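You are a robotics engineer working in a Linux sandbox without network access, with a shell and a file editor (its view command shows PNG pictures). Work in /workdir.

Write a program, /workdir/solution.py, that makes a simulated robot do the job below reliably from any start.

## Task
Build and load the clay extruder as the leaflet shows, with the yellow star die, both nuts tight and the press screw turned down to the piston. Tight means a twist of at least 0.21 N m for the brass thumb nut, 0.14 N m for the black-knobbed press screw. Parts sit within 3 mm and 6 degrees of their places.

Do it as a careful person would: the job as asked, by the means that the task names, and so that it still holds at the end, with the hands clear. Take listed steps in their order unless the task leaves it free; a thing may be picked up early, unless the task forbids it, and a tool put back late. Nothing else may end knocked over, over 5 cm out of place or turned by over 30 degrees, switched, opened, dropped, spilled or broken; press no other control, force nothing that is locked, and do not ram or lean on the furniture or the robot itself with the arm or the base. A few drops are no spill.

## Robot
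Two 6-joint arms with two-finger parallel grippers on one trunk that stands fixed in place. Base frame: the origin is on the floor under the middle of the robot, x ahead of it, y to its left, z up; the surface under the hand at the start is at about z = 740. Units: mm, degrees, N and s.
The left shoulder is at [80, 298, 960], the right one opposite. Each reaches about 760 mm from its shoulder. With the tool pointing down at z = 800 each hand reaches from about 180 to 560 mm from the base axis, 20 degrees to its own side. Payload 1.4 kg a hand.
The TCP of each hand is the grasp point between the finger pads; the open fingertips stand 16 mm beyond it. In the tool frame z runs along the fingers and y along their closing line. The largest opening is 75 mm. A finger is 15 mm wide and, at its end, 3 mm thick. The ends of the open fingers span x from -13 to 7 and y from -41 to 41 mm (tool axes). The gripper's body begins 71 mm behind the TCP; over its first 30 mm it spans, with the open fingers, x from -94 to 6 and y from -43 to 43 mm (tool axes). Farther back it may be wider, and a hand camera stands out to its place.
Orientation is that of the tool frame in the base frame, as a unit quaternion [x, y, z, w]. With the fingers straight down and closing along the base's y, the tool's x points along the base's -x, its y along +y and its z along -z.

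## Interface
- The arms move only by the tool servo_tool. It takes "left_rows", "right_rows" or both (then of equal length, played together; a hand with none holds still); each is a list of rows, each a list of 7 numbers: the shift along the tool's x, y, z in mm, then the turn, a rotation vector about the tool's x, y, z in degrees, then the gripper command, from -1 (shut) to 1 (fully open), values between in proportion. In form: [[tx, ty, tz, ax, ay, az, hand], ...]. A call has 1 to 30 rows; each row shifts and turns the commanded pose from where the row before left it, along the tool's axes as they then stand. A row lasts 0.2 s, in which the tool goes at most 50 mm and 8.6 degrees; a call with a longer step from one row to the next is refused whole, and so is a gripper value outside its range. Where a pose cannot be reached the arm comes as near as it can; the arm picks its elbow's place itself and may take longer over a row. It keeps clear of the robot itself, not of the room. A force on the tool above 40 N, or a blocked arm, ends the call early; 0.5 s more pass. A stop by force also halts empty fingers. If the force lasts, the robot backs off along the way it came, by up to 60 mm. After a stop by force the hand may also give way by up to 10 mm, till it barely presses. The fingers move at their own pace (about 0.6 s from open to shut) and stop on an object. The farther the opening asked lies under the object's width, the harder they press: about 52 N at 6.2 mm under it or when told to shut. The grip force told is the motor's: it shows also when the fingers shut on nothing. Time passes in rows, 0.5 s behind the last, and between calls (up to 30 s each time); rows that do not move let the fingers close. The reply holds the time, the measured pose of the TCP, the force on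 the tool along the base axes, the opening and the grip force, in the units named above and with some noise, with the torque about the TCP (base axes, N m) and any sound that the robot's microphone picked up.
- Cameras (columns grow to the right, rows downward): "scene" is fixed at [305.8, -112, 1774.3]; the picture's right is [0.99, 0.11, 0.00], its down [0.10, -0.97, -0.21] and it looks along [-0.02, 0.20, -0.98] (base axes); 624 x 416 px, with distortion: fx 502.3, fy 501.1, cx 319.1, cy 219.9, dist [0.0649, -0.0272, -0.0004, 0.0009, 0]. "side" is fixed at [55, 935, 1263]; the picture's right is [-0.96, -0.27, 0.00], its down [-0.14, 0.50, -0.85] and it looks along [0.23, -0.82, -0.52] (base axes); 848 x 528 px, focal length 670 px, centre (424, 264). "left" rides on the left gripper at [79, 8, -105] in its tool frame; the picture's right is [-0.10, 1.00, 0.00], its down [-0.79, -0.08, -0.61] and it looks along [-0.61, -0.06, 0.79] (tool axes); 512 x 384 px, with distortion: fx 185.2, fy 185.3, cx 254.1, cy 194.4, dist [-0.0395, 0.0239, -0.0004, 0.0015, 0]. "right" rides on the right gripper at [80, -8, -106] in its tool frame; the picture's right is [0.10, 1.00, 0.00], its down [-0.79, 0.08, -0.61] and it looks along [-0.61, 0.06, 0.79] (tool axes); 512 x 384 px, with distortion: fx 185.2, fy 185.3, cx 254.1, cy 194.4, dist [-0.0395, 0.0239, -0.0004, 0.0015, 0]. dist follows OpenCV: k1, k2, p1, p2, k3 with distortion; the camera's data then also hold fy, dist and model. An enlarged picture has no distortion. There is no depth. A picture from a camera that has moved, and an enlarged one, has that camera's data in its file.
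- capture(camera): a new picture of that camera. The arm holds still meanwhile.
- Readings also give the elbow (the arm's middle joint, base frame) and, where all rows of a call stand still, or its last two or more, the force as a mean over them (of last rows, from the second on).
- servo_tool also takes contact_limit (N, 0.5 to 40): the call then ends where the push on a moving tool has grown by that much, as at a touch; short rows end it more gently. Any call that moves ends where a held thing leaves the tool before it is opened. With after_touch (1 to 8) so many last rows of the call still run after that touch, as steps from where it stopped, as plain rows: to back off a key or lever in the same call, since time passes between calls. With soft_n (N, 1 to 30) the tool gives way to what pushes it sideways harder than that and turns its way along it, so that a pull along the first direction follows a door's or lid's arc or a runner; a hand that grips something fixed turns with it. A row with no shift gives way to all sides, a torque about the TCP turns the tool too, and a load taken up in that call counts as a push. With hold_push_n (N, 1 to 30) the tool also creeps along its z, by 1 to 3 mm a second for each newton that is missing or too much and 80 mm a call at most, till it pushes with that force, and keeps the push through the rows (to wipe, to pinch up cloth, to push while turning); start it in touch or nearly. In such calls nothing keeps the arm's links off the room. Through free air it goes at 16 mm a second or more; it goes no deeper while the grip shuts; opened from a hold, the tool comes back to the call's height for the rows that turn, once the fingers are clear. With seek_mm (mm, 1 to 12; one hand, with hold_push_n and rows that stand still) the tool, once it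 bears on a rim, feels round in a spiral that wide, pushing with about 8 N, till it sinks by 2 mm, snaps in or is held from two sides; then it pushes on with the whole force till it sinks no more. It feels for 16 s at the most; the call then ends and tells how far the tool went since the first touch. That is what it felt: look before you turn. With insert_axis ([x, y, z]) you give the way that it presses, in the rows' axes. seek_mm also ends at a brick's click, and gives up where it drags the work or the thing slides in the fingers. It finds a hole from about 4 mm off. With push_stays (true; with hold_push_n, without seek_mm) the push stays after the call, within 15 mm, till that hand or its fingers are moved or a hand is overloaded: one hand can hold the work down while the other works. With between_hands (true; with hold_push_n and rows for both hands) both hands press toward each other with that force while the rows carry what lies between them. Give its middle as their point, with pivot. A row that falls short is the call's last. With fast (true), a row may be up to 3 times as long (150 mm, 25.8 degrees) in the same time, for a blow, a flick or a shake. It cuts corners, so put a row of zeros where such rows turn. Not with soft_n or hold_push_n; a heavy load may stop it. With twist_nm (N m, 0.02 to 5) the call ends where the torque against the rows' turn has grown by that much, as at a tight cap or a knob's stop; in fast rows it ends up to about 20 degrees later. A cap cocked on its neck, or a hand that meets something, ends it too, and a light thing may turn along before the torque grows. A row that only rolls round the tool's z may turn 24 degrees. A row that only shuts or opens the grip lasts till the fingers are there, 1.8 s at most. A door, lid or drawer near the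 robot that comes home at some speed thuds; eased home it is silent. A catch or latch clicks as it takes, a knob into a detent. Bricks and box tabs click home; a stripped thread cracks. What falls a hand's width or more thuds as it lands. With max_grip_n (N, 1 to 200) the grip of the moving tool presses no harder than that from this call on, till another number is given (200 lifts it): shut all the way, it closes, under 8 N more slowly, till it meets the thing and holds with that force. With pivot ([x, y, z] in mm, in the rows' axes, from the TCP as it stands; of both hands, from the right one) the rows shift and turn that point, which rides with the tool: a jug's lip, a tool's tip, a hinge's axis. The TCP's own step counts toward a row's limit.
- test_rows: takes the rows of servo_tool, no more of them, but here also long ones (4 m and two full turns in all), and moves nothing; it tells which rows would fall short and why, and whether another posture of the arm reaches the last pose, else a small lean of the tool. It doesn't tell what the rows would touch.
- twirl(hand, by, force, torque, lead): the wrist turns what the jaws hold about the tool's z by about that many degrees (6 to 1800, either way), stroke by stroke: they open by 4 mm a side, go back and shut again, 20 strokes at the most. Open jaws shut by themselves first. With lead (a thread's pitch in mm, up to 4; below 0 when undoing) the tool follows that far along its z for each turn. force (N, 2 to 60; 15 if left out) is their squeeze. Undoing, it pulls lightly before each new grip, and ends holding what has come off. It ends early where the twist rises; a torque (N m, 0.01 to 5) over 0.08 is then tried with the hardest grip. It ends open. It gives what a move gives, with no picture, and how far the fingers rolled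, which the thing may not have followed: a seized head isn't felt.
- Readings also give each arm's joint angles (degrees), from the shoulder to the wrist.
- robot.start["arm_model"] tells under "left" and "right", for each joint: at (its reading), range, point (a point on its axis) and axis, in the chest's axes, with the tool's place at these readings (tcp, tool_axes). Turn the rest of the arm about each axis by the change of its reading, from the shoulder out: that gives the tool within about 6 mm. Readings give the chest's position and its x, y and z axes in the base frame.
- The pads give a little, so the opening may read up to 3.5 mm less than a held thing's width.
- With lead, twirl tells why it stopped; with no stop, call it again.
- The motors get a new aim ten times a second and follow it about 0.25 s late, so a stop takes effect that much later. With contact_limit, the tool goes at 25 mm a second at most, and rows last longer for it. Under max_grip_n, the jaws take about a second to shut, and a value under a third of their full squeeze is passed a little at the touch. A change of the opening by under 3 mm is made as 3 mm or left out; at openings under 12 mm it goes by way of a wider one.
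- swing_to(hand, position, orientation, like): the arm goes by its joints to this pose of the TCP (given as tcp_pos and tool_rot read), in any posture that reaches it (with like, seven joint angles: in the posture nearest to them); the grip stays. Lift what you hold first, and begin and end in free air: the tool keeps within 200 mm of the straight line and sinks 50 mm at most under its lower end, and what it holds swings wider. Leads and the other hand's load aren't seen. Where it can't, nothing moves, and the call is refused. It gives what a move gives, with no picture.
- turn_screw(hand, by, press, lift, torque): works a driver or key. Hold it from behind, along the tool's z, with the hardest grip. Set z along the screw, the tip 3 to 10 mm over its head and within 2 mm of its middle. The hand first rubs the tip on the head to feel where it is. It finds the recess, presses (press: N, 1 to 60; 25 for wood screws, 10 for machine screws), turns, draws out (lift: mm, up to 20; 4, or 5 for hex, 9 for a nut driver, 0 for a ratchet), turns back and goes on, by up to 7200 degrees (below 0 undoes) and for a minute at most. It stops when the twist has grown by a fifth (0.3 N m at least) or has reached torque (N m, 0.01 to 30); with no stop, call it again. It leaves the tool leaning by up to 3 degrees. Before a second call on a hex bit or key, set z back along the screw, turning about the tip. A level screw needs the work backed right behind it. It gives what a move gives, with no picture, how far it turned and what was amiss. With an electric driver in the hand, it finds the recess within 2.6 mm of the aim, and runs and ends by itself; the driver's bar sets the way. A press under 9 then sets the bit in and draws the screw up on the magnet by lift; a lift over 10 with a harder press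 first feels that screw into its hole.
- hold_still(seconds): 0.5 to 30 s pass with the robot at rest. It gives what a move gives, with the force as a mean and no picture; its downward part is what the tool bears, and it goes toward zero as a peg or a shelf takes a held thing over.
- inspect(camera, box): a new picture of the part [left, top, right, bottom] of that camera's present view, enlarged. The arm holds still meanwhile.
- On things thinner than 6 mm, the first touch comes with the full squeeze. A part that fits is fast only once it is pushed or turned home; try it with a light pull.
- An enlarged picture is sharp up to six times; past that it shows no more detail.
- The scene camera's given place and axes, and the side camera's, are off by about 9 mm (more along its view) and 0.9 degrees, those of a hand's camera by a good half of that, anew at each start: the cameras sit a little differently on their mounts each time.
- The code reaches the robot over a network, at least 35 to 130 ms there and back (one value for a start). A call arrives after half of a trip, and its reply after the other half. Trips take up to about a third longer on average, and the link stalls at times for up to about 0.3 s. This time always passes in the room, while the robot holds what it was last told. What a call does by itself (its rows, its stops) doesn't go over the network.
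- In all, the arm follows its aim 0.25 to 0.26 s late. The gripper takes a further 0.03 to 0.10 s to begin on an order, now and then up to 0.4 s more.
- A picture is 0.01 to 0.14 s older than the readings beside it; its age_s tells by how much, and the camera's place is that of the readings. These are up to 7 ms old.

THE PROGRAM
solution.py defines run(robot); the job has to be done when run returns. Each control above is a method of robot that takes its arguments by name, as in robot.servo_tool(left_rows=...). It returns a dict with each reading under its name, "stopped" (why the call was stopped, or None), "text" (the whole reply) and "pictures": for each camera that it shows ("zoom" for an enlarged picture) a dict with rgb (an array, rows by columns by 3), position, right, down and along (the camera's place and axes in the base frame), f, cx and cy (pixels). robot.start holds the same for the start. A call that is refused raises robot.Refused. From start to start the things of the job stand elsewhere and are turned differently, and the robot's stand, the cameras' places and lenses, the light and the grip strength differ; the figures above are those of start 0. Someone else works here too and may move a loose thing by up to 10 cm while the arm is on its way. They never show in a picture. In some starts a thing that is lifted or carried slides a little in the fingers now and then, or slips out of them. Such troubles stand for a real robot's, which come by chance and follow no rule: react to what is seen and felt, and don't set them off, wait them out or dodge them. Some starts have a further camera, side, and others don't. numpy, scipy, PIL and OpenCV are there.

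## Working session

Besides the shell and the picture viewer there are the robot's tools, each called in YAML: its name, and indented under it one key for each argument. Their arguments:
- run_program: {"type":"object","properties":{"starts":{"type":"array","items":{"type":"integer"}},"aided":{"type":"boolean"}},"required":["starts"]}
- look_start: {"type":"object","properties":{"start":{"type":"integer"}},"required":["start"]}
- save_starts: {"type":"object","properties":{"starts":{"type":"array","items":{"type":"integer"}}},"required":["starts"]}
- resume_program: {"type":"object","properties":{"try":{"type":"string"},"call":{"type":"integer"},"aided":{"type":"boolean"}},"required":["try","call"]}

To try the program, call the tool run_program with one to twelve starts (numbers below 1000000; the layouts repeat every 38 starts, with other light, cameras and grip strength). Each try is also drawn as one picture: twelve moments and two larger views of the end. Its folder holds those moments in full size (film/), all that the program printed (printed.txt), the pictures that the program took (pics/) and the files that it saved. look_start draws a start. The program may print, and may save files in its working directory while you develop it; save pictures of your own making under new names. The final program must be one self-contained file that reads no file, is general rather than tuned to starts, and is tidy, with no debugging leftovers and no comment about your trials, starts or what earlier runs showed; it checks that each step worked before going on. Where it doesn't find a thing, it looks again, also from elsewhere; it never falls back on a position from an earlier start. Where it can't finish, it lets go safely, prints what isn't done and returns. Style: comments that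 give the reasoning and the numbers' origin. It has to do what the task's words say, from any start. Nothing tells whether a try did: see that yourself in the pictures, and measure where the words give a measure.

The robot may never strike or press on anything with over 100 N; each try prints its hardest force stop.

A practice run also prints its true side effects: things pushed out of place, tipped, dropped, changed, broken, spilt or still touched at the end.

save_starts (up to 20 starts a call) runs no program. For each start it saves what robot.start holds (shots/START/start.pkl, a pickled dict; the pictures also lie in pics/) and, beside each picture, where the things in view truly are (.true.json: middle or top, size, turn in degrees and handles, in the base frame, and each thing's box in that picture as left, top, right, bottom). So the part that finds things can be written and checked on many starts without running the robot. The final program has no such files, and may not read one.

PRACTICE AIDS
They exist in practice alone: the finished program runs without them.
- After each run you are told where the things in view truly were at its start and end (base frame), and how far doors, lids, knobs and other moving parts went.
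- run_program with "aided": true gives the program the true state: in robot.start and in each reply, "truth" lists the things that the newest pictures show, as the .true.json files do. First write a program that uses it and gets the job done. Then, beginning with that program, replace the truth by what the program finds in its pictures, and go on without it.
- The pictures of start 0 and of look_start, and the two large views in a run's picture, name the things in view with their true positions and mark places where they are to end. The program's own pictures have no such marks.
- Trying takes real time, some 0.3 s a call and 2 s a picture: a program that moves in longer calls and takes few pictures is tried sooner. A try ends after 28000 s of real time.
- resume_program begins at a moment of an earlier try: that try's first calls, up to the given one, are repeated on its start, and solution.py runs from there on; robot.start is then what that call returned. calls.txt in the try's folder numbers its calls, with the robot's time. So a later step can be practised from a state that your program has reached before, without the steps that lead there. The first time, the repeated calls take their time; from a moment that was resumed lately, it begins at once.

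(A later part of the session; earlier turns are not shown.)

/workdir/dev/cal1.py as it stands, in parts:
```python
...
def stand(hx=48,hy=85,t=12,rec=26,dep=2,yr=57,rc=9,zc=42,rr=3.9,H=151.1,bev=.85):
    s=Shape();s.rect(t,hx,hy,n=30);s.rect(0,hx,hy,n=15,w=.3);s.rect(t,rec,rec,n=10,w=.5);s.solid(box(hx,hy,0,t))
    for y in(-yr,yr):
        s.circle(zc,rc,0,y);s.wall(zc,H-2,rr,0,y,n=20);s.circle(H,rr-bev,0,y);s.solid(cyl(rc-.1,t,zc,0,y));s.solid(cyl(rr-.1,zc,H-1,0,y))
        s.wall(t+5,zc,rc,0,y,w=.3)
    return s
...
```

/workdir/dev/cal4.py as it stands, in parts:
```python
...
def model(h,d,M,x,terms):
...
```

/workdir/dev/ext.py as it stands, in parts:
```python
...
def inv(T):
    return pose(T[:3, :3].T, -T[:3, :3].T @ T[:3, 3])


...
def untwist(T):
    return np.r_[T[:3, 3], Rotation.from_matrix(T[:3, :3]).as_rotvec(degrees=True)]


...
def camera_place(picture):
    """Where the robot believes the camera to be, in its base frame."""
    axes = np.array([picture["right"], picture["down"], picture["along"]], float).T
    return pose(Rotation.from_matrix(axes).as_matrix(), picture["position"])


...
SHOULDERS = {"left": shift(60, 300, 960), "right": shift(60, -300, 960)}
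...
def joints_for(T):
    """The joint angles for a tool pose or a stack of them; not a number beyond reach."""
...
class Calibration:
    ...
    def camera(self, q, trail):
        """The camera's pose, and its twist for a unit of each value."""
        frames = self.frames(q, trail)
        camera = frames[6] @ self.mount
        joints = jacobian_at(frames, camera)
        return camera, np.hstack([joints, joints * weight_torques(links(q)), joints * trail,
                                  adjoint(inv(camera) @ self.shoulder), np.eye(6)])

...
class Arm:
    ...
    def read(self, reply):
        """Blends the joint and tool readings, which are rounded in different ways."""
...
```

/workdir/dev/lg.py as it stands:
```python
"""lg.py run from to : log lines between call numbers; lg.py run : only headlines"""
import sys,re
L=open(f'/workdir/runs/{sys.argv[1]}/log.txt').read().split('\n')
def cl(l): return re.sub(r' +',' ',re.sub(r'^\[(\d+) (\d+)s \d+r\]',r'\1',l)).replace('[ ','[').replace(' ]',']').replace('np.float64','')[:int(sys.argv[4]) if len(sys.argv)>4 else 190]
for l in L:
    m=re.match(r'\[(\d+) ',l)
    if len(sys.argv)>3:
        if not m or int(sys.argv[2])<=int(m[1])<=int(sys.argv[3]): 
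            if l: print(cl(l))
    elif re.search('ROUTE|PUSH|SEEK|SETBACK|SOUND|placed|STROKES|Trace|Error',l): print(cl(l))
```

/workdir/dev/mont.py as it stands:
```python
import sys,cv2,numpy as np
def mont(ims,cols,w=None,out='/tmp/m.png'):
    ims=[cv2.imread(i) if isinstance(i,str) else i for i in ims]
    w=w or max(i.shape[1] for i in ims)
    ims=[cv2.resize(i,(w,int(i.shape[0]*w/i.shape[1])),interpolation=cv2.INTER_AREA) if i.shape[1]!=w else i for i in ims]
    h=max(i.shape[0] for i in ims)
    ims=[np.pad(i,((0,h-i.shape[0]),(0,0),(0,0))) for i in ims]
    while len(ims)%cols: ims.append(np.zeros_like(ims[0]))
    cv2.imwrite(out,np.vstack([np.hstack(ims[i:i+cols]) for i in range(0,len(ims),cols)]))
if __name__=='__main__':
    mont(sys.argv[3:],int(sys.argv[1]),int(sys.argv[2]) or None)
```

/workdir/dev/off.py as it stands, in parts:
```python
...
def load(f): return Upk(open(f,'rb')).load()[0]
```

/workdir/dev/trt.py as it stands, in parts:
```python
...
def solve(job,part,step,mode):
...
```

```bash
cd /workdir; cat src/00_head.py src/30_vision.py src/60_plan.py
```

```text
"""Builds and loads the clay extruder in the leaflet's order.

The scene camera finds the parts roughly. Each hand camera is calibrated on the
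stand and its board, and then measures each part before it is gripped, in the
fingers and at its seat, by fitting the part's edges to enlarged pictures.

Lengths are in mm, angles in degrees. Poses are 4 x 4 matrices in the stand's
frame unless said otherwise: its origin lies on the board under the middle of
the stand, z points up and y along the line of the two rods.
"""
from collections import namedtuple
from contextlib import suppress
from functools import cached_property, lru_cache
from itertools import product

import cv2
import numpy as np
from scipy.spatial.transform import Rotation


# --------------------------------------------------------------- edge fitting

Fit = namedtuple("Fit", "pose cov score count")


class View:
    """One picture and its lens."""

    def __init__(self, picture):
        self.rgb = np.ascontiguousarray(np.asarray(picture["rgb"])[..., :3])
        self.size = np.array(self.rgb.shape[1::-1])
        self.f = float(picture["f"])
        self.centre = np.array([picture["cx"], picture["cy"]]) - .5   # pixel middles are whole here
        # The root evens out the contrast between dark and bright regions.
        self.tone = np.sqrt(cv2.GaussianBlur(self.rgb.astype(np.float32), (0, 0), .8) + 10)
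        self.maps = {}

    def project(self, points):
        return points[..., :2] / np.maximum(points[..., 2:], 1) * self.f + self.centre

    def shows(self, pixels):
        inside = (pixels > 2) & (pixels < self.size - 3)
        return inside[..., 0] & inside[..., 1]

    def sample(self, image, pixels):
        flat = pixels.reshape(len(pixels), -1, 2).astype(np.float32)
        values = cv2.remap(image, flat, None, cv2.INTER_LINEAR, borderMode=cv2.BORDER_REPLICATE)
        return values.reshape(*pixels.shape[:-1], -1)

    def edge_maps(self, blur):
        """For eight directions, how clear an edge runs near each pixel (0 to 1)."""
        if blur not in self.maps:
            image = cv2.GaussianBlur(self.tone, (0, 0), blur / 2)
            gx, gy = (cv2.Sobel(image, cv2.CV_32F, *d) / 4 for d in ((1, 0), (0, 1)))
            xx, xy, yy = (cv2.transform(g, np.ones((1, 3))) for g in (gx * gx, gx * gy, gy * gy))
            maps = []
            for a in np.arange(8) * np.pi / 4:
                excess = (xx - yy) * float(np.cos(a)) + xy * float(2 * np.sin(a))
                clear = np.maximum(excess, 0)
                clear /= clear + (xx + yy - excess) / 2 + 1 / blur
                maps.append(cv2.GaussianBlur(clear, (0, 0), blur * .7))
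            self.maps[blur] = np.array(maps)
        return self.maps[blur]

    def rate(self, poses, edges, blur):
        """How well the edges meet those of the picture, for each of many poses."""
        axes = poses[:, :3, :3].transpose(0, 2, 1)
        points = edges[:, :3] @ axes + poses[:, None, :3, 3]
        pixels = self.project(points)
        ways = self.project(points + .1 * edges[:, 3:6] @ axes) - pixels
        across = np.round(np.arctan2(ways[..., 0], -ways[..., 1]) * 8 / np.pi).astype(int) % 8
        at = np.clip(np.round(pixels).astype(int), 0, self.size - 1)
        values = np.where(self.shows(pixels), self.edge_maps(blur)[across, at[..., 1], at[..., 0]], .1)
        return values @ edges[:, 6] / edges[:, 6].sum()

    def steps(self, T, edges, reach):
        """The steps of colour across each edge point: their offsets (px), how clear
        they are, and how the point's own offset changes with a twist of T."""
        points, ways = apply(T, edges[:, :3]), edges[:, 3:6] @ T[:3, :3].T
        pixels = self.project(points)
        along = self.project(points + .1 * ways) - pixels
        along /= norm(along)[:, None] + 1e-12
        across = np.c_[-along[:, 1], along[:, 0]]
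        offsets = np.arange(-reach - 1., reach + 2)
        grid = (pixels[:, None, None] + offsets[:, None, None] * across[:, None, None]
                + np.array([-1.5, 0, 1.5])[:, None] * along[:, None, None])
        colours = self.sample(self.tone, grid).mean(2)
        slope = norm(colours[:, 2:] - colours[:, :-2])
        before, here, after = slope[:, :-2], slope[:, 1:-1], slope[:, 2:]
        peak = (here >= before) & (here > after)
        between = peak * (before - after) / np.minimum(2 * (before - 2 * here + after), -1e-6)
        depth = points[:, 2:]
        pull = self.f / depth * np.c_[across, -(across * points[:, :2] / depth).sum(1)] @ T[:3, :3]
        jacobian = np.c_[pull, np.radians(np.cross(edges[:, :3], pull))]
        return offsets[2:-2] + between, peak * here ** 2 / (here ** 2 + 1), jacobian


class Sight:
    """Pictures from one place of a camera, and the things that may stand in the way.

    Poses of shapes are in the camera's frame in visible, search and fit.
    """

    def __init__(self, views, camera, doubt, hiders):
        self.views, self.camera, self.doubt, self.hiders = views, camera, doubt, hiders

    def visible(self, shape, T, but=None):
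        edges = shape.edges(inv(T)[:3, 3])
        points = apply(T, edges[:, :3])
        keep = (points[:, 2] > 20) & np.any([v.shows(v.project(points)) for v in self.views], 0)
        world = inv(self.camera)
        others = [(h.shape, world @ h.place) for h in self.hiders if h is not but]
        for other, at in [(shape, T)] + others:
            rays = points[keep] / norm(points[keep])[:, None]
            if (norm(np.cross(rays, apply(at, other.middle))) < other.reach).any():
                local = inv(at)
                keep[keep] = ~other.hides(apply(local, points[keep]), local[:3, 3])
        return edges[keep]

    def rate(self, shape, places, blur):
        """How well the shape fits at each of many places (stand's frame), seen with a blur in mm."""
        view, poses = self.views[0], inv(self.camera) @ places
        edges = np.random.default_rng(0).permutation(self.visible(shape, poses[0]))[:70]
        if len(edges) < 8:
            return np.full(len(places), .1)
        return view.rate(poses, edges, int(np.clip(blur * view.f / poses[0, 2, 3], 2, 10)))

    def search(self, shape, guess, cov, but=None, tries=1500):
        """The merit and pose of the best of many random poses about the guess, narrowed down in rounds."""
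        view, random = self.views[0], np.random.default_rng(0)
        edges = self.visible(shape, guess, but)
        edges = random.permutation(edges[view.shows(view.project(apply(guess, edges[:, :3])))])[:140]
        if len(edges) < 8:
            return 0, guess
        root = np.linalg.cholesky(cov)
        draws = np.vstack([np.zeros(6), random.normal(size=(tries, 6))])
        for blur, scatter in ((5, .3), (3, .15), (2, .07), (2, 0)):
            merit = view.rate(guess @ twist(draws @ root.T), edges, blur) - .002 * norm(draws) ** 2
            best = draws[np.argsort(-merit)[:tries // 50]]
            draws = np.repeat(best, 25, 0)
            draws = np.vstack([best, draws + scatter * random.normal(size=draws.shape)])
        return merit.max(), guess @ twist(root @ best[0])

    def fit(self, shape, guess, cov, start=None, but=None, widths=(4, 2.5, 1.5, 1, 1)):
        """Draws the shape's edges onto the nearest steps of colour, ever more choosily.

        The score is the share of the edge points that end on a clear step.
        """
        T, prior = guess if start is None else start, np.linalg.inv(cov)
        for width in widths:
            edges = self.visible(shape, T, but)
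            shown = [edges[v.shows(v.project(apply(T, edges[:, :3])))] for v in self.views]
            weight = np.vstack(shown)[:, 6]
            if len(weight) < 8:
                return Fit(guess, cov, 0, 0)
            found = [v.steps(T, e, int(3 * width + 2)) for v, e in zip(self.views, shown) if len(e)]
            offsets, clear, jacobian = (np.vstack(part) for part in zip(*found))
            gone, step = untwist(inv(guess) @ T), np.zeros(6)
            for _ in range(4):
                miss = offsets - (jacobian @ step)[:, None]
                share = clear * np.exp(-.5 * (miss / width) ** 2)
                total = share.sum(1)
                trust = weight * total / (total + .25) / (2 * width) ** 2
                information = jacobian.T @ (jacobian * trust[:, None]) + prior
                pull = jacobian.T @ (trust * (share * miss).sum(1) / (total + 1e-9))
                step += np.linalg.solve(information, pull - prior @ (gone + step))
            T = T @ twist(step)
        return Fit(T, np.linalg.inv(information), weight @ share.max(1) / weight.sum(), weight.sum())

    def find(self, shape, guess, cov, but=None, wide=False):
        """Fits a shape in the stand's frame; cov is the doubt about the guess in its own axes.

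        Blur makes a thing look some tenths of a mm too large or small, so that part
        of its seeming distance is taken for an illusion and removed again.
        """
        guess = inv(self.camera) @ guess
        cov = cov + carried(self.doubt, inv(guess))
        ray = np.r_[shape.middle - inv(guess)[:3, 3], 0, 0, 0] * .35 / shape.reach
        loose = cov + np.outer(ray, ray)
        fits = [self.fit(shape, guess, loose, guess, but)]
        if wide:
            start = self.search(shape, guess, loose, but)[1]
            fits += [self.fit(shape, guess, loose, start, but, widths) for widths in ((4, 2.5, 1.5, 1), (1.5, 1, 1))]
        best = max(fits, key=lambda found: found.score)
        moved = cov @ np.linalg.solve(loose, untwist(inv(guess) @ best.pose))
        return best._replace(pose=self.camera @ guess @ twist(moved))

    def greenish(self, points):
        """Whether a third of these points (stand's frame) show at least a fifth less red than green."""
        view = self.views[0]
        red, green, _ = view.sample(view.rgb, view.project(apply(inv(self.camera), points))).T
        return (red < .8 * green).mean() > 1 / 3

    def find_camera(self, wide=False):
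        """Fits the bench, before anything is touched, and so tells where the camera truly is."""
        found = self.find(BENCH, np.eye(4), spread(.01, .001), wide=wide)
        camera = inv(found.pose) @ self.camera
        return found._replace(pose=camera, cov=carried(found.cov, inv(camera)))


def camera_place(picture):
    """Where the robot believes the camera to be, in its base frame."""
    axes = np.array([picture["right"], picture["down"], picture["along"]], float).T
    return pose(Rotation.from_matrix(axes).as_matrix(), picture["position"])


def zoom(robot, name, points=None, margin=1.15):
    """A picture without distortion of these points (camera's frame), or of the whole view."""
    lens = robot.start["pictures"][name]
    size = np.array(np.shape(lens["rgb"])[1::-1])
    low, high = np.zeros(2), size
    if points is not None:
        pixels = points[:, :2] / np.maximum(points[:, 2:], 20) * lens["f"] + [lens["cx"], lens["cy"]]
        low, high = np.clip(pixels.min(0), 0, size), np.clip(pixels.max(0), 0, size)
        half = size / 2 * np.clip(margin * ((high - low) / size).max(), 1 / 6, 1)
        middle = np.clip((low + high) / 2, half, size - half)
        low, high = middle - half, middle + half
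    box = [int(round(v)) for v in (*low, *high)]
    return View(robot.inspect(camera=name, box=box)["pictures"]["zoom"])


# ------------------------------------------------------------------- planning

RIM, SHALLOW = 4.5, 4.5
STROKE = 120
HOVER = 45      # the hand waits this far above a grip, which leaves the fingertips above any part


def gap(arm, q, things, width=None, held=None, enough=30):
    """The room round the arm, and the thing in its hand (tool's frame), at these readings."""
    frames = arm.model.shoulder @ links(q + arm.model.zero)
    balls = arm_balls(frames, arm.width if width is None else width)
    if held:
        skin = apply(frames[6] @ held.place, held.shape.skin)
        balls = np.vstack([balls, np.c_[skin, np.zeros(len(skin))]])
    return clearance(balls, things, enough)


def strain(q):
    """A cost for postures near the joints' ends, with a stretched elbow or a bent wrist."""
    cost = (np.maximum(15 - room(q), 0) / 6) ** 2 + (q[..., 4] / 45) ** 2 + (q[..., 5] / 120) ** 2
    return np.where(room(q) > 4, cost + (np.minimum(q[..., 2] + 30, 0) / 20) ** 2, np.inf)


class Site:
    """All ways in which one arm can hold a part at a place and lift it straight up by rise.

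    Costs start as those of the posture alone; the slow test for room is added
    only for the grips that come into question.
    """

    def __init__(self, arm, kind, place, rise, things, play=7, slant=60, steepest=61, turns=0):
        """The fingers are open by play beyond the part's width. A tilt of the tool by slant costs 1; beyond
        61 degrees the hand's back strikes the table. The hand must also be free for so many turns of 15 degrees."""
        self.arm, self.kind, self.rise, self.things = arm, kind, rise, things
        self.widths, self.turns = kind.widths + play, np.arange(turns + 1)
        self.tools = kind.alike(place)[None] @ kind.grips[:, None]
        self.low, high = (arm.rough_joints(shift(z=z) @ self.tools) for z in (0, rise))
        self.costs = np.mean([np.roll(strain(self.low) + strain(high), k, 1) for k in self.turns], 0) / 2
        tilts = np.degrees(np.arccos(np.clip(-self.tools[..., 2, 2], -1, 1)))
        self.costs += np.where(tilts < steepest, (tilts / slant) ** 2, np.inf)
        # A load makes a stretched arm trail by over 30 mm, at which the robot takes itself for blocked.
        self.costs += (kind.weight * (norm((place - arm.model.shoulder)[:2, 3]) / 1000) ** 2 / 1.1) ** 6
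        for tool in arm.failures:       # a pose like one that has failed is tried only if the others are worse
            change = (self.tools - tool)[..., :3, :]
            self.costs += 4 * ((norm(norm(change[..., :3])) < .5) & (norm(change[..., 3]) < 25))
        self.tested = np.zeros(self.costs.shape, bool)

    def test(self, grip, k):
        low, width = self.low[grip, k], self.widths[grip]
        least = 10
        if gap(self.arm, low, [GROUND], width) < 1:
            least = 0
        for q in self.low[grip, k - self.turns[1:]]:
            least = min(least, gap(self.arm, q, self.things, width, enough=10))
        for share in np.linspace(0, 1, 2 + int(self.rise / 35)):
            if least > 1:
                q = self.arm.rough_joints(shift(z=share * self.rise) @ self.tools[grip, k])
                least = min(least, gap(self.arm, q, self.things, width, enough=10))
        self.costs[grip, k] += ((10 - least) / 4) ** 2 if least > 1 else np.inf
        self.tested[grip, k] = True


Leg = namedtuple("Leg", "cost arm grip start end")


def best_leg(start, end, limit=np.inf):
    """The cheapest grip that serves at both sites, or None if none costs less than the limit."""
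    while start.arm is end.arm:
        totals = start.kind.grip_costs + start.costs.min(1) + end.costs.min(1)
        grip = totals.argmin()
        if totals[grip] >= limit:
            return None
        ends = [(site, site.costs[grip].argmin()) for site in (start, end)]
        untested = [(site, k) for site, k in ends if not site.tested[grip, k]]
        if not untested:
            return Leg(totals[grip], start.arm, grip, *(site.tools[grip, k] for site, k in ends))
        untested[0][0].test(grip, untested[0][1])


def best_stroke(site, grips, steps):
    """The grip and first heading with which the arm most easily turns a part by steps of 15 degrees."""
    runs = (np.arange(24)[:, None] - np.arange(steps + 1)) % 24
    while True:
        totals = site.kind.grip_costs[grips, None] + 2 * site.costs[grips][:, runs].mean(-1)
        row, first = np.unravel_index(totals.argmin(), totals.shape)
        if totals[row, first] == np.inf:
            return None
        untested = [k for k in runs[first] if not site.tested[grips[row], k]]
        if not untested:
            return totals[row, first], grips[row], 15 * first
        site.test(grips[row], untested[0])


class Poke:
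    """Stands in for a kind of part at a site where the shut fingertips only push, slanted to any side."""

    grips = np.array([Ry(tilt) @ Rz(roll) @ DOWN @ shift(z=-FINGER_Z[-1])
                      for tilt in range(0, 61, 15) for roll in range(0, 360, 30)])
    widths, weight = np.zeros(len(grips)), 0
    alike = staticmethod(lambda place: place @ NUT.turns)


def best_push(sites):
    """The cost and the tool poses of the easiest attitude that serves at all the sites, or None."""
    while True:
        totals = sum(site.costs for site in sites) / len(sites)
        at = np.unravel_index(totals.argmin(), totals.shape)
        if totals[at] == np.inf:
            return None
        untested = [site for site in sites if not site.tested[at]]
        if not untested:
            return totals[at], [site.tools[at] for site in sites]
        untested[0].test(*at)


def free_path(arm, goal, things, held=None, margin=20):
    """Waypoints to the goal that keep the margin, or near the ends what room the ends have."""
    ends = np.array([arm.q, goal])
    gaps = np.array([gap(arm, q, things, held=held) for q in ends])

    def clear(a, b):
        line = np.linspace(a, b, int(abs(b - a).max() / 1.5) + 2)
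        for q in line[np.random.default_rng(0).permutation(len(line))]:
            needed = min(margin, (gaps - 2 + .7 * abs(q - ends).max(1)).min())
            if gap(arm, q, things, held=held, enough=margin) < needed:
                return False
        return True

    if clear(*ends):
        return [goal]
    # Leaning the upper arm back and raising the forearm takes the hand up and in.
    lifts = [size * np.array(way) for size in (0, 4, 8, 13, 20, 30, 45)
             for way in ((0, -1, 0, 1, 0, 0), (0, -1, 1, 0, 0, 0), (0, -.3, -.7, 1, 0, 0), (0, -1, 0, 0, 0, 0))][3:]
    lifts += list(np.random.default_rng(0).normal(size=(24, 6)) * (6, 15, 15, 15, 10, 10))
    vias = [[q + lift for lift in lifts if room(q + lift) > 1 and clear(q, q + lift)] for q in ends]
    pairs = [(a, b) for a in vias[0] for b in vias[1]]
    for a, b in sorted(pairs, key=lambda pair: norm(pair - ends).sum()):
        if clear(a, b):
            return [a, b, goal]
    raise Setback("no free way was found")
```

```bash
cd /workdir; cat build.py; cat dev/t_common.py dev/t_run.py; cat dev/t_x.py; python3 dev/lg.py 040_start44 | grep -v change | tail -42 | cut -c1-200
```

```text
"""build.py [final | tail.py ...]: joins src/*.py into dev/ext.py; solution.py = that plus optional dev tails. final strips say()/checkpoint() lines."""
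import glob,sys,re
src=''.join(open(f).read() for f in sorted(glob.glob('/workdir/src/*.py'))).rstrip()+'\n'
open('/workdir/dev/ext.py','w').write(src)
if len(sys.argv)>1 and sys.argv[1]=='final':open('/workdir/solution.py','w').write(re.sub(r'(?m)^ *(say|checkpoint)\(.*\n','',src))
elif len(sys.argv)>1:open('/workdir/solution.py','w').write(src+'\n\n'+''.join(open('/workdir/dev/'+t).read() for t in sys.argv[1:]))
# ======================================================= dev helpers
SEEN = set()
import re, pickle, time, os, sys, json, traceback
cv2.setNumThreads(1)
np.set_printoptions(precision=2, suppress=True, linewidth=200)
class Counted:
    def __init__(s, robot, n=0): s.r = robot; s.start = robot.start; s.n = n; s.t = 0; s.last = robot.start; s.Refused = robot.Refused; s.truth = robot.start.get('truth')
    def __getattr__(s, k):
        f = getattr(s.r, k)
        def g(**a):
            out = f(**a); s.n += 1; s.t = out.get('time_s', s.t); s.last = out; s.truth = out.get('truth', s.truth)
            if 'sound' in out['text'].lower() or 'hear' in out['text'].lower(): say('SOUND', [l for l in out['text'].split('\n') if 'sound' in l.lower() or 'hear' in l.lower()])
            for l in out['text'].split('\n'):
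                key = re.sub(r'[-\d., ]+', '', l)
                if key not in SEEN and s.n > 20 and ':' not in l[:22] or re.search('short|reach|limit|posture', l): say('   TEXT', l[:200])
                SEEN.add(key)
            return out
        return g
ROB = [None]; T0 = time.time()
LOG = open('log.txt', 'w') if os.path.basename(os.getcwd())[:1].isdigit() else sys.stdout
def say(*a):
    r = ROB[0]
    print(f'[{r.n} {r.t:.0f}s {time.time() - T0:.0f}r]' if r else '', *[round(float(x), 2) if isinstance(x, float) else x for x in a], file=LOG, flush=True)
NFIT = [0]
_find = Sight.find
def overlay(sight, shape, T, but, text, guess=None):
    ims = []
    for v in sight.views:
        im = v.rgb[..., ::-1].copy()
        for X, col in ((guess, (255, 0, 255)), (T, (0, 255, 0))):
            if X is None: continue
            C = inv(sight.camera) @ X
            for u in v.project(apply(C, sight.visible(shape, C, but)[::1 if X is T else 3, :3])):
                if abs(u).max() < 5000: cv2.circle(im, tuple(np.round(u * 8).astype(int)), 7, col, -1, cv2.LINE_AA, 3)
        ims.append(im)
    im = np.hstack(ims[-2:]); cv2.putText(im, text, (4, 18), 0, .6, (0, 255, 255), 2)
    return im
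SAVEFITS = [True]
def find_dbg(self, shape, guess, cov, but=None, wide=False):
    f = _find(self, shape, guess, cov, but, wide)
    if ROB[0] and SAVEFITS[0]:
        os.makedirs('fits', exist_ok=True); NFIT[0] += 1
        name = 'bench' if shape is BENCH else 'stand' if shape is STAND else next((k.name.split()[-1] for k in globals().values() if isinstance(k, Kind) and k.shape is shape), 'other')
        cv2.imwrite(f'fits/{ROB[0].n:04d}_{NFIT[0]}_{name}.jpg', overlay(self, shape, f.pose, but, f'{ROB[0].n} {name} {f.score:.2f} n{f.count}', guess))
        if name not in ('bench',): pickle.dump(dict(n=ROB[0].n, nv=len(self.views), camera=self.camera, doubt=self.doubt, guess=guess, cov=cov, hid=[(h.shape.solids and [(type(s).__name__, vars(s)) for s in h.shape.solids], h.place) for h in self.hiders if h is not but], fit=tuple(f), name=name, views=[(cv2.imencode('.png', v.rgb)[1], v.f, v.centre) for v in self.views[-1:]]), open(f'fits/{ROB[0].n:04d}_{NFIT[0]}_{name}.pkl', 'wb'))
    return f
Sight.find = find_dbg
_learn = Calibration.learn
def learn_dbg(self, q, trail, camera, information):
    if ROB[0]: say('  cam miss', untwist(inv(self.camera(q, trail)[0] @ inv(self.mount)) @ camera @ inv(self.mount)))
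    _learn(self, q, trail, camera, information)
Calibration.learn = learn_dbg
class Pk(pickle.Pickler):
    def persistent_id(s, o):
        if isinstance(o, Counted): return 'robot'
        if isinstance(o, (Kind, Shape, Thing)):
            for k, v in globals().items():
                if v is o: return k
                if isinstance(v, (Kind, Thing)) and v.shape is o: return k + '.shape'
        if isinstance(o, type) and globals().get(o.__name__) is o: return o.__name__
class Upk(pickle.Unpickler):
    def persistent_load(s, k): return ROB[0] if k == 'robot' else eval(k)
def checkpoint(job, tag):
    with open(f'ck_{ROB[0].n}.pkl', 'wb') as f: Pk(f).dump((job, ROB[0].n, ROB[0].start))
    say('CHECKPOINT', tag)
def restore(robot):
    """resume: dev/resume.txt names the checkpoint file"""
    ROB[0] = Counted(robot)
    if robot.start.get('time_s', 1) == 0: return None
    job, n, start = Upk(open(open('/workdir/dev/resume.txt').read().strip(), 'rb')).load()
    ROB[0].n = n; ROB[0].start = start
    return job

def dump(L):
    """saves the sights of a seek, with the truth, for offline tests"""
    job = L['self']; ss = [dict(views=[(cv2.imencode('.png', v.rgb)[1], v.f, v.centre) for v in s.views], camera=s.camera, doubt=s.doubt, hiders=s.hiders) for s in L['sights']]
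    with open(f'seek_{ROB[0].n}.pkl', 'wb') as f: Pk(f).dump((dict(job=job, sights=ss, spots=L['spots'], kind=L['kind'], fits=[tuple(f) for f in L['fits']], truth=ROB[0].truth), ROB[0].n, None))
    return ''
NAMES = {'tile': TILE, 'holder': HOLDER, 'star': DIE, 'barrel': BARREL, 'slug': SLUG, 'piston': PISTON, 'spacer': SPACER, 'yoke': YOKE, 'nut': NUT, 'screw': SCREW}
_Survey = Survey.__init__
def sv_init(self, views, camera, stand):
    if ROB[0]: pickle.dump(dict(views=[(cv2.imencode('.png', v.rgb)[1], v.f, v.centre) for v in views], camera=camera, stand=stand.place), open(f'sv_{ROB[0].n}.pkl', 'wb'))
    _Survey(self, views, camera, stand)
Survey.__init__ = sv_init
_locate = locate
def locate(sight, kind, spot, lies, stand, on_top=True, **k):
    if on_top:
        keep, SAVEFITS[0] = SAVEFITS[0], False
        try: return _locate(sight, kind, spot, lies, stand, on_top, **k)
        finally: SAVEFITS[0] = keep
    return _locate(sight, kind, spot, lies, stand, on_top, **k)
_carry = Job.carry_out
LAST = 12
def carry(self, number, step):
    if number <= getattr(self, 'done', 0): return True
    if number > LAST: return False
    ok = _carry(self, number, step)
    if ok: self.done = number; checkpoint(self, step.kind.name)
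    return ok
Job.carry_out = carry
_run = run
def run(robot):
    job = restore(robot); robot = ROB[0]
    if job is not None:
        Job.__new__ = lambda cls, *a: job; Job.__init__ = lambda s, r: None; Job.prepare = lambda s: None
    try: _run(robot)
    except Exception: say(traceback.format_exc()); print('CRASH')
    say('END')

def probe(self, arm, tag, n=8):
    for k in range(n):
        held = [Thing(arm.held.shape, arm.tool @ arm.held.place)] if arm.held else []
        s = arm.look([*self.things(), *held], None)
        rigid = [self.stand, *(part for part in self.built[1:] if part.kind in (HOLDER, SPACER, YOKE))]
        r = Sight(s.views, s.camera, spread(4, 2.5), [h for h in s.hiders if h not in rigid])
        f = r.find(Group(*rigid), self.stand.place, spread(.1, .01), wide=True)
        cam = self.stand.place @ inv(f.pose) @ s.camera
        say(tag, k, 'trail', arm.trail, 'score', f.score, 'camera off', untwist(inv(s.camera) @ cam))
        arm.read(arm.robot.hold_still(seconds=.5))
_ch = Job.check_hand
def ch(self, arm, *a):
    q = arm.q.copy(); say('Q', q)
    probe(self, arm, 'top')
    arm.go(np.array([-27.98,34.48,-33.81,-23.49,17.21,33.59]), pace=28); probe(self, arm, 'back', 6)
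    arm.go(q, pace=12); probe(self, arm, 'slow top', 4)
    raise KeyboardInterrupt
Job.check_hand = ch
_run2 = run
def run(robot):
    try: _run2(robot)
    except KeyboardInterrupt: pass
66 ROUTE white tile left 4.98 50 [-3.83 0. 21.42 0. -22.5 0.] [-3.83 0. 31.42] True
106 placed white tile 54.0 0.68 151.2 [-0.06 0.33 0.37 0.02 0.07 -0.02]
123 ROUTE die holder left 5.08 58 [-1. 0. 18.95 0. -30. 0.] [0.25 1.42 60.54] True
165 placed die holder 71.6 0.73 380.8 [0.37 0.93 0.73 0.66 -0.08 179.78]
170 ROUTE yellow star die left 4.75 46 [-3.83 0. 23.12 0. -22.5 0.] [-1.68 -0.54 71.94] True
210 placed yellow star die 52.2 0.68 160.4 [0.57 0.43 -0.16 -0.2 -0.16 0.3]
215 ROUTE barrel left 1.5 55 [-3.83 0. 51.92 0. -22.5 0.] [-2.39 2.47 105.51] True
231 SETBACK a pose is out of reach
232 SETBACK a pose is out of reach
253 ROUTE barrel left 2.11 55 [-5. 0. 51.75 0. -30. 0.] [4.38 -3.77 111.62] True
289 placed barrel 67.0 0.79 368.8 [-0.64 -0.51 -0.5 -0.11 0.22 -0.17]
294 ROUTE clay slug left 4.35 38 [-3.83 0. 40.92 0. -22.5 0.] [-3.78 2.13 133.29] True
302 SETBACK the left arm was stopped: stopped in row 4 (left hand): the held thing left the tool; the commanded pose is now the measured one
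303 SETBACK the left arm was stopped: stopped in row 1 (left hand): the held thing left the tool; the commanded pose is now the measured one
317 ROUTE clay slug left 8.72 38 [-8.66 0. 37.49 0. -60. 0.] [-7.97 4.54 129.86] True
352 placed clay slug 51.1 0 0 [-0.09 -0.22 0.11 0.07 0.1 -30.08]
355 ROUTE piston left 4.27 38.6 [-3.83 0. 30.42 0. -22.5 0.] [-4.02 2.86 132.94] True
389 placed piston 51.1 0.58 156.4 [-0.8 -0.74 0.69 0.06 -0.37 -29.69]
392 ROUTE spacer left 1.91 15.6 [-3.83 0. 64.92 0. -22.5 0.] [-3.06 57.04 118.18] True
430 placed spacer 28.1 0.71 176.0 [-0.48 0.02 1.1 -0.13 0.08 -15.22]
435 ROUTE spacer left 2.65 15.6 [-5. 0. 64.75 0. -30. 0.] [-3.99 -54.12 117.93] True
469 placed spacer 28.1 0.62 176.0 [-0.52 0.24 1.22 -0.24 -0.23 -29.53]
474 ROUTE yoke right 0.93 36 [-0. 0. 17.7 0. -0. 0.] [-120. -270. 17.7] False
496 ROUTE yoke left 8.76 36 [-25. 0. 18.75 0. -30. 0.] [-0.37 23.72 146.82] True
506 SETBACK the left arm was stopped: stopped in row 8 (left hand): the arm was blocked; the commanded pose is now the measured one
507 SETBACK the left arm was stopped: stopped in row 7 (left hand): the arm was blocked; the commanded pose is now the measured one
508 SETBACK the left arm was stopped: stopped in row 1 (left hand): the held thing left the tool; the commanded pose is now the measured one
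523 ROUTE yoke left 9.83 36 [13.91 0. 18.29 0. -37.5 0.] [-0.56 -15.19 146.33] True
531 SETBACK the left arm was stopped: stopped in row 9 (left hand): the arm was blocked; the commanded pose is now the measured one
533 SETBACK the left arm was stopped: stopped in row 4 (left hand): the arm was blocked; the commanded pose is now the measured one
535 SETBACK the left arm was stopped: stopped in row 2 (left hand): the arm was blocked; the commanded pose is now the measured one
536 SETBACK the left arm was stopped: stopped in row 4 (left hand): the arm was blocked; the commanded pose is now the measured one
539 SETBACK something is in the left hand's way
540 SETBACK the left arm was stopped: stopped in row 4 (left hand): the arm was blocked; the commanded pose is now the measured one
541 SETBACK the left arm was stopped: stopped in row 5 (left hand): the arm was blocked; the commanded pose is now the measured one
```

```bash
cd /workdir; python3 dev/lg.py 040_start44 494 509 220 | grep -v change; sed -n 500,509p runs/040_start44/calls.txt | cut -c1-400; ls runs/040_start44/ | tr '\n' ' '
```

```text
496 ROUTE yoke left 8.76 36 [-25. 0. 18.75 0. -30. 0.] [-0.37 23.72 146.82] True
500 measure yoke 0.77 213.6 [0.74 -1.93 0.63] 0.39
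502 settled 1 [1.09 -1.46 -0.04 0.19 -0.08 -0.16]
504 settled 0 [1.48 -0.36 0.37 0.06 -0.24 -0.07]
505 gripped 36 35.6 [-1.37 -0.68 0.37 0.03 -0.24 0.07]
506 TEXT stopped in row 8 (left hand): the arm was blocked; the commanded pose is now the measured one
506 SETBACK the left arm was stopped: stopped in row 8 (left hand): the arm was blocked; the commanded pose is now the measured one
507 SETBACK the left arm was stopped: stopped in row 7 (left hand): the arm was blocked; the commanded pose is now the measured one
508 SETBACK the left arm was stopped: stopped in row 1 (left hand): the held thing left the tool; the commanded pose is now the measured one
500 687.6 s inspect
501 689.3 s servo_tool
502 690.5 s servo_tool
503 692.2 s servo_tool
504 693.6 s servo_tool
505 695.2 s servo_tool
506 697.9 s servo_tool
507 700.4 s servo_tool
508 701.5 s servo_tool
509 702.5 s servo_tool
calls.txt ck_110.pkl ck_168.pkl ck_213.pkl ck_292.pkl ck_353.pkl ck_390.pkl ck_433.pkl ck_472.pkl ck_64.pkl film film.png fits log.txt pics printed.txt solution.py sv_123.pkl sv_15.pkl sv_253.pkl sv_317.pkl sv_523.pkl 
```

View /workdir/start0/pics/000_side.png

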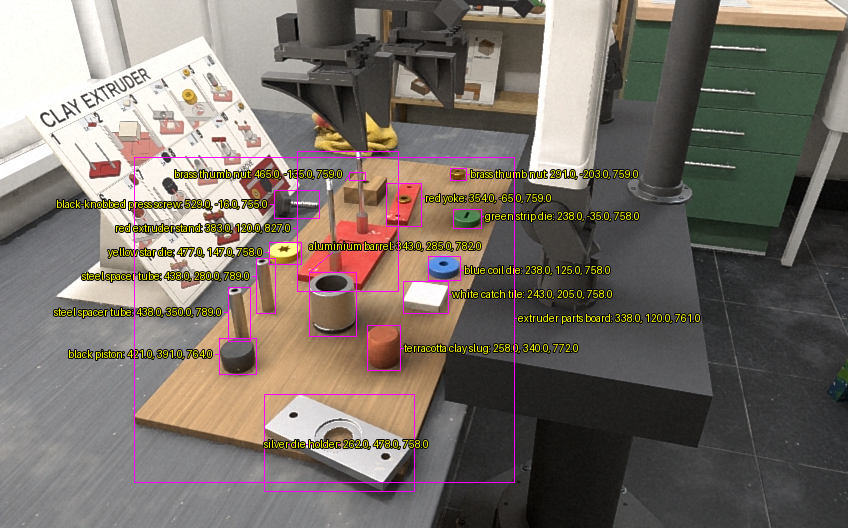

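```bash
cd /workdir; ls runs | tail -3; cut -c1-220 runs/042*/log.txt | grep -v change | tail -28; ls runs/042*/fits | grep jpg | tail -22 | tr '\n' ' '
```

```text
040_start6
041_start44
042_start44
[214 298s 4r]    TEXT left joints allow a turn about the tool's z of: [120.0, -120.0]
[215 298s 5r]    TEXT 1.00 times; it has an f, cx and cy of its own
[215 298s 5r] ROUTE barrel left 1.5 55 [ -3.83   0.    51.92   0.   -22.5    0.  ] [ -2.39   2.47 105.51] True
[217 303s 9r]   measure barrel 0.74 176.0 [ 0.55 -0.34 -0.67] 0.07
[218 305s 10r]     settled 0 [-0.68 -1.21 -0.98  0.15  0.12 -0.13]
[227 314s 16r]     settled 6 [ 0.51 -0.64 -1.45  0.07 -0.21 -0.05]
[228 316s 20r]   gripped 55 53.6 [ 0.01 -0.57  1.56 -0.07 -0.2   0.08]
[232 325s 34r] Q [-25.65  50.04 -57.77 -19.09 -12.67 -32.13]
[233 325s 35r] top 0 trail [-0.06 -0.48  0.48 -0.71  0.43  0.58] score 0.48 camera off [ -5.98 -10.17  -1.04   7.65  -2.85  -5.77]
[235 326s 37r] top 1 trail [-0.04  0.24  1.25  0.18  0.42  0.62] score 0.66 camera off [-6.28 -5.95 -2.91 -0.02  0.21  0.31]
[237 328s 40r] top 2 trail [-0.03  0.18  1.23  0.14  0.4   0.59] score 0.65 camera off [-6.38 -6.14 -2.65  0.1   0.15  0.26]
[239 329s 42r] top 3 trail [-0.03  0.21  1.16  0.17  0.4   0.59] score 0.66 camera off [-6.57 -6.19 -2.65  0.09  0.19  0.24]
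[241 331s 44r] top 4 trail [-0.03  0.2   1.15  0.16  0.4   0.59] score 0.65 camera off [-6.53 -6.11 -2.66  0.13  0.18  0.26]
[243 332s 47r] top 5 trail [-0.03  0.21  1.15  0.15  0.4   0.59] score 0.65 camera off [-6.58 -6.16 -2.71  0.09  0.18  0.26]
[245 334s 49r] top 6 trail [-0.03  0.2   1.14  0.15  0.4   0.59] score 0.65 camera off [-6.62 -6.12 -2.67  0.09  0.18  0.28]
[247 336s 51r] top 7 trail [-0.05  0.2   1.14  0.15  0.42  0.59] score 0.65 camera off [-6.36 -6.27 -2.71  0.08  0.14  0.26]
[250 340s 58r] back 0 trail [ 0.08  1.21  0.12  1.12 -0.43 -0.11] score 0.75 camera off [-1.84 -0.38  1.02  0.24  0.14  0.19]
[252 342s 60r] back 1 trail [ 0.08  1.26  0.1   1.12 -0.43 -0.17] score 0.75 camera off [-2.02 -0.2   0.86  0.21  0.2   0.13]
[254 343s 63r] back 2 trail [ 0.07  1.25  0.11  1.13 -0.43 -0.17] score 0.75 camera off [-1.77 -0.2   0.88  0.2   0.17  0.09]
[256 345s 65r] back 3 trail [ 0.06  1.26  0.1   1.12 -0.44 -0.17] score 0.75 camera off [-1.8  -0.38  0.63  0.15  0.19  0.09]
[258 346s 67r] back 4 trail [ 0.06  1.23  0.14  1.12 -0.44 -0.16] score 0.75 camera off [-1.76 -0.33  0.81  0.16  0.17  0.1 ]
[260 348s 69r] back 5 trail [ 0.06  1.22  0.14  1.13 -0.43 -0.1 ] score 0.76 camera off [-1.67 -0.45  0.63  0.14  0.12  0.16]
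[263 352s 76r] slow top 0 trail [-0.31 -0.3   0.6  -0.11  0.9   0.41] score 0.58 camera off [-8.64 -8.92 -0.36  2.41 -0.78 -1.18]
[265 354s 78r] slow top 1 trail [-0.29  0.58 -0.09  0.82  0.61  0.42] score 0.64 camera off [-8.32 -7.53 -3.   -0.03  0.08  0.3 ]
[267 355s 81r] slow top 2 trail [-0.27  0.59 -0.08  0.83  0.59  0.42] score 0.64 camera off [-8.38 -7.49 -3.07 -0.04  0.06  0.32]
[269 357s 83r] slow top 3 trail [-0.26  0.55  0.02  0.76  0.59  0.42] score 0.64 camera off [-8.42 -7.01 -2.88  0.08  0.01  0.35]
0217_1_barrel.jpg 0217_2_barrel.jpg 0217_3_barrel.jpg 0233_4_other.jpg 0235_5_other.jpg 0237_6_other.jpg 0239_7_other.jpg 0241_8_other.jpg 0243_9_other.jpg 0245_10_other.jpg 0247_11_other.jpg 0250_12_other.jpg 0252_13_other.jpg 0254_14_other.jpg 0256_15_other.jpg 0258_16_other.jpg 0260_17_other.jpg 0263_18_other.jpg 0265_19_other.jpg 0267_20_other.jpg 0269_21_other.jpg 
```

```bash
cd /workdir; cat dev/off.py; cat > /tmp/a.py <<'E'
exec(open("/workdir/dev/off.py").read())
job=load('/workdir/runs/040_start44/ck_213.pkl')
arm=job.arms[0]; m=arm.model
print(m.values.reshape(5,6))
for q,tr,cam,info in m.records: print(q, untwist(inv(m.camera(q,tr)[0])@cam))
for q,tr,off in [([-25.65,50.04,-57.77,-19.09,-12.67,-32.13],[-0.03,0.2,1.15,0.15,0.4,0.59],[-6.5,-6.1,-2.7,.1,.18,.26]),([-27.98,34.48,-33.81,-23.49,17.21,33.59],[0.06,1.23,0.14,1.12,-0.44,-0.16],[-1.8,-.3,.8,.17,.17,.1])]:
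    q=np.array(q);tr=np.array(tr)
    cam,sl=m.camera(q,tr)
    print('joint errs',np.linalg.solve(sl[:,:6],off),'world',cam[:3,:3]@off[:3],cam[:3,:3]@off[3:], 'sigma',np.sqrt(np.diag(sl@m.cov@sl.T)))
    print('cam at',cam[:3,3],'shoulder',m.shoulder[:3,3], 'stand', untwist(job.stand.place))
E
python3 /tmp/a.py
```

```text
import sys;sys.path.insert(0,'/workdir/dev');sys.path.insert(0,'/workdir')
exec(open('/workdir/dev/ext.py').read());exec(open('/workdir/dev/t_common.py').read());NAMES = {'tile': TILE, 'holder': HOLDER, 'star': DIE, 'barrel': BARREL, 'slug': SLUG, 'piston': PISTON, 'spacer': SPACER, 'yoke': YOKE, 'nut': NUT, 'screw': SCREW}
from mont import mont
def load(f): return Upk(open(f,'rb')).load()[0]
[[ 0.5   0.62  0.16  6.26 -0.02  0.66]
 [ 0.    0.04  0.    0.28  0.45  0.  ]
 [ 0.44  0.09  0.04  0.04  0.22  0.19]
 [23.17  3.07 -5.57  0.27 -1.27  0.12]
 [-1.87 -5.27 -2.56  0.18  0.16  0.12]]
[  9.08  40.07 -35.18 -14.35 -19.41 -28.48] [ 0.06 -1.12 -0.79 -0.1   0.09 -0.02]
[-42.29  -1.5   48.94 -92.57  21.3   63.22] [ 0.4   1.6   0.67  0.38  0.   -0.13]
[-44.22  16.27 -23.49 -28.88  24.69 -78.32] [-0.19  0.35 -0.18 -0.01  0.01 -0.02]
[ -2.63  -6.6   14.13 -55.67  -1.5  -67.2 ] [-0.09  0.39 -0.18  0.03  0.02 -0.02]
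[-30.65  -8.81   1.08 -27.92 -25.21  42.1 ] [-0.05  0.11 -0.27  0.    0.02 -0.  ]
[ -4.24   2.2  -14.71 -22.11 -26.07  59.68] [-0.27 -0.06 -0.24  0.04 -0.1   0.08]
[-54.31  24.29 -11.58 -17.76  25.21  43.08] [ 0.44  0.59  0.47 -0.01  0.04  0.04]
[-44.2    6.48  -5.54 -14.73  29.62  60.59] [-0.41  0.06  0.01  0.   -0.05  0.11]
joint errs [-0.25 -6.46 13.14 -6.83  0.38  0.17] world [-7.97  2.13 -4.33] [ 0.22 -0.24  0.03] sigma [0.81 0.8  0.57 0.14 0.09 0.11]
cam at [-55.66 104.15 286.49] shoulder [-447.77  231.22  202.43] stand [-0.08 -0.46 -0.4   0.21 -0.21  0.01]
joint errs [-0.14  0.57 -0.68  0.4   0.13  0.24] world [ 0.67 -1.65 -0.89] [0.16 0.17 0.12] sigma [0.56 0.71 0.57 0.13 0.08 0.08]
cam at [-160.11   22.78  298.04] shoulder [-447.77  231.22  202.43] stand [-0.08 -0.46 -0.4   0.21 -0.21  0.01]
```

```bash
cd /workdir/runs/042*/fits; python3 /workdir/dev/mont.py 2 640 0233_4_other.jpg 0239_7_other.jpg 0254_14_other.jpg 0267_20_other.jpg
```

```text
(no output)
```

View /tmp/m.png

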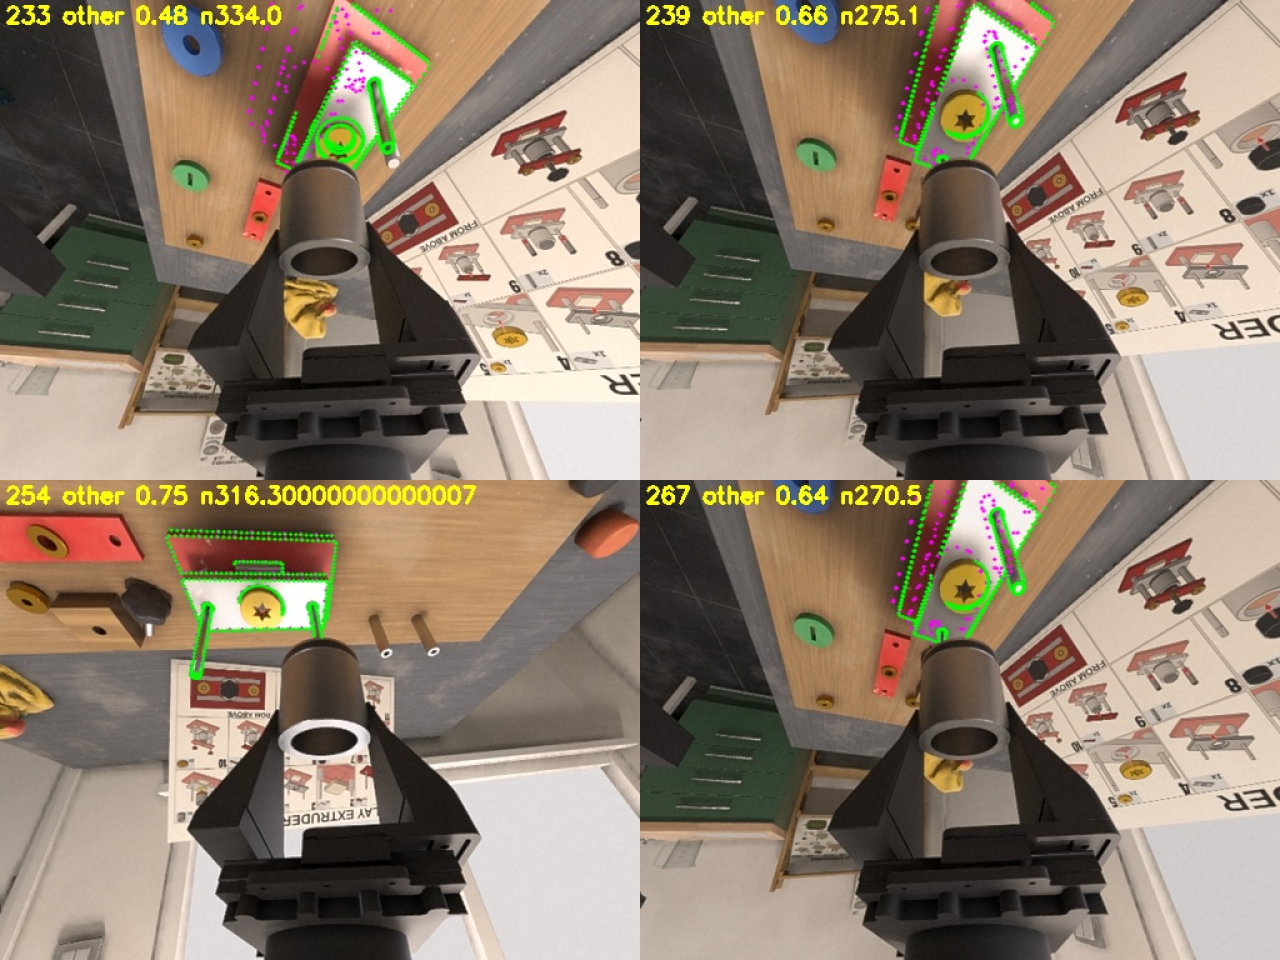

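```bash
cd /workdir/runs/042*/; ls pics | head -50 | tr '\n' ' '; cat > /tmp/b.py <<'E'
exec(open("/workdir/dev/off.py").read())
import glob
job=load('/workdir/runs/040_start44/ck_213.pkl'); arm=job.arms[0]
for f in sorted(glob.glob('/workdir/runs/042*/pics/*.json')):
    if 'true' in f: continue
    d=json.load(open(f))
    if 'position' not in d: continue
    T=camera_place(d)@inv(arm.model.given_mount)
    print(f[-22:], T[:3,3], joints_for(inv(SHOULDERS['left'])@T), d.get('age_s'))
E
python3 /tmp/b.py | tail -22; sed -n 228,240p calls.txt
```

```text
248_zoom.json 248_zoom.png 250_zoom.json 250_zoom.png 268_zoom.json 268_zoom.png 270_zoom.json 270_zoom.png 272_zoom.json 272_zoom.png 274_zoom.json 274_zoom.png 276_zoom.json 276_zoom.png 278_zoom.json 278_zoom.png 280_zoom.json 280_zoom.png 282_zoom.json 282_zoom.png 285_zoom.json 285_zoom.png 287_zoom.json 287_zoom.png 290_zoom.json 290_zoom.png 292_zoom.json 292_zoom.png 294_zoom.json 294_zoom.png 296_zoom.json 296_zoom.png 299_zoom.json 299_zoom.png 301_zoom.json 301_zoom.png 303_zoom.json 303_zoom.png 305_zoom.json 305_zoom.png t44/pics/248_zoom.json [ 554.01 -125.12 1626.62] [-42.24    nan    nan    nan   6.3    1.09] 0.02
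t44/pics/250_zoom.json [504.89 234.38 858.58] [ -7.9   28.15   9.32 -65.46  -3.13  -6.83] 0.04
t44/pics/268_zoom.json [534.52  57.29 988.14] [-25.63  50.32 -57.97 -18.96 -12.65 -32.15] 0.047
t44/pics/270_zoom.json [529.89  58.97 978.35] [-25.68  51.   -57.49 -17.99 -12.66 -32.1 ] 0.028
t44/pics/272_zoom.json [529.9   58.95 978.5 ] [-25.68  50.96 -57.45 -18.03 -12.66 -32.11] 0.046
t44/pics/274_zoom.json [530.01  58.94 978.53] [-25.67  50.99 -57.5  -18.01 -12.67 -32.12] 0.043
t44/pics/276_zoom.json [530.01  58.93 978.66] [-25.67  50.98 -57.51 -18.01 -12.67 -32.12] 0.028
t44/pics/278_zoom.json [530.03  58.92 978.78] [-25.67  50.97 -57.51 -18.01 -12.67 -32.12] 0.049
t44/pics/280_zoom.json [530.13  58.81 978.81] [-25.68  51.02 -57.63 -17.97 -12.67 -32.12] 0.02
t44/pics/282_zoom.json [530.14  58.8  978.94] [-25.68  51.01 -57.63 -17.97 -12.67 -32.12] 0.048
t44/pics/285_zoom.json [ 491.08   98.12 1000.02] [-28.26  34.66 -34.23 -23.31  17.39  33.92] 0.025
t44/pics/287_zoom.json [490.97  98.1  999.9 ] [-28.27  34.63 -34.17 -23.34  17.39  33.92] 0.023
t44/pics/290_zoom.json [490.98  98.09 999.91] [-28.27  34.63 -34.17 -23.35  17.39  33.91] 0.02
t44/pics/292_zoom.json [490.88  97.99 999.91] [-28.29  34.62 -34.15 -23.35  17.4   33.93] 0.018
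t44/pics/294_zoom.json [ 490.88   97.97 1000.02] [-28.29  34.63 -34.19 -23.32  17.4   33.92] 0.029
t44/pics/296_zoom.json [ 490.79   97.96 1000.02] [-28.29  34.6  -34.14 -23.35  17.4   33.93] 0.036
t44/pics/299_zoom.json [534.06  55.26 984.92] [-25.9   51.28 -59.14 -18.27 -12.46 -32.12] 0.034
t44/pics/301_zoom.json [533.58  55.17 982.61] [-25.85  51.89 -59.85 -17.69 -12.74 -32.14] 0.042
t44/pics/303_zoom.json [533.57  55.28 982.59] [-25.84  51.89 -59.85 -17.67 -12.75 -32.15] 0.029
t44/pics/305_zoom.json [533.56  55.38 982.46] [-25.83  51.87 -59.79 -17.7  -12.75 -32.16] 0.027
228 315.9 s servo_tool
229 317.6 s servo_tool
230 319.0 s servo_tool
231 320.4 s servo_tool
232 325.0 s servo_tool
233 325.1 s inspect
234 326.5 s hold_still
235 326.6 s inspect
236 328.0 s hold_still
237 328.1 s inspect
238 329.4 s hold_still
239 329.6 s inspect
240 330.9 s hold_still
```

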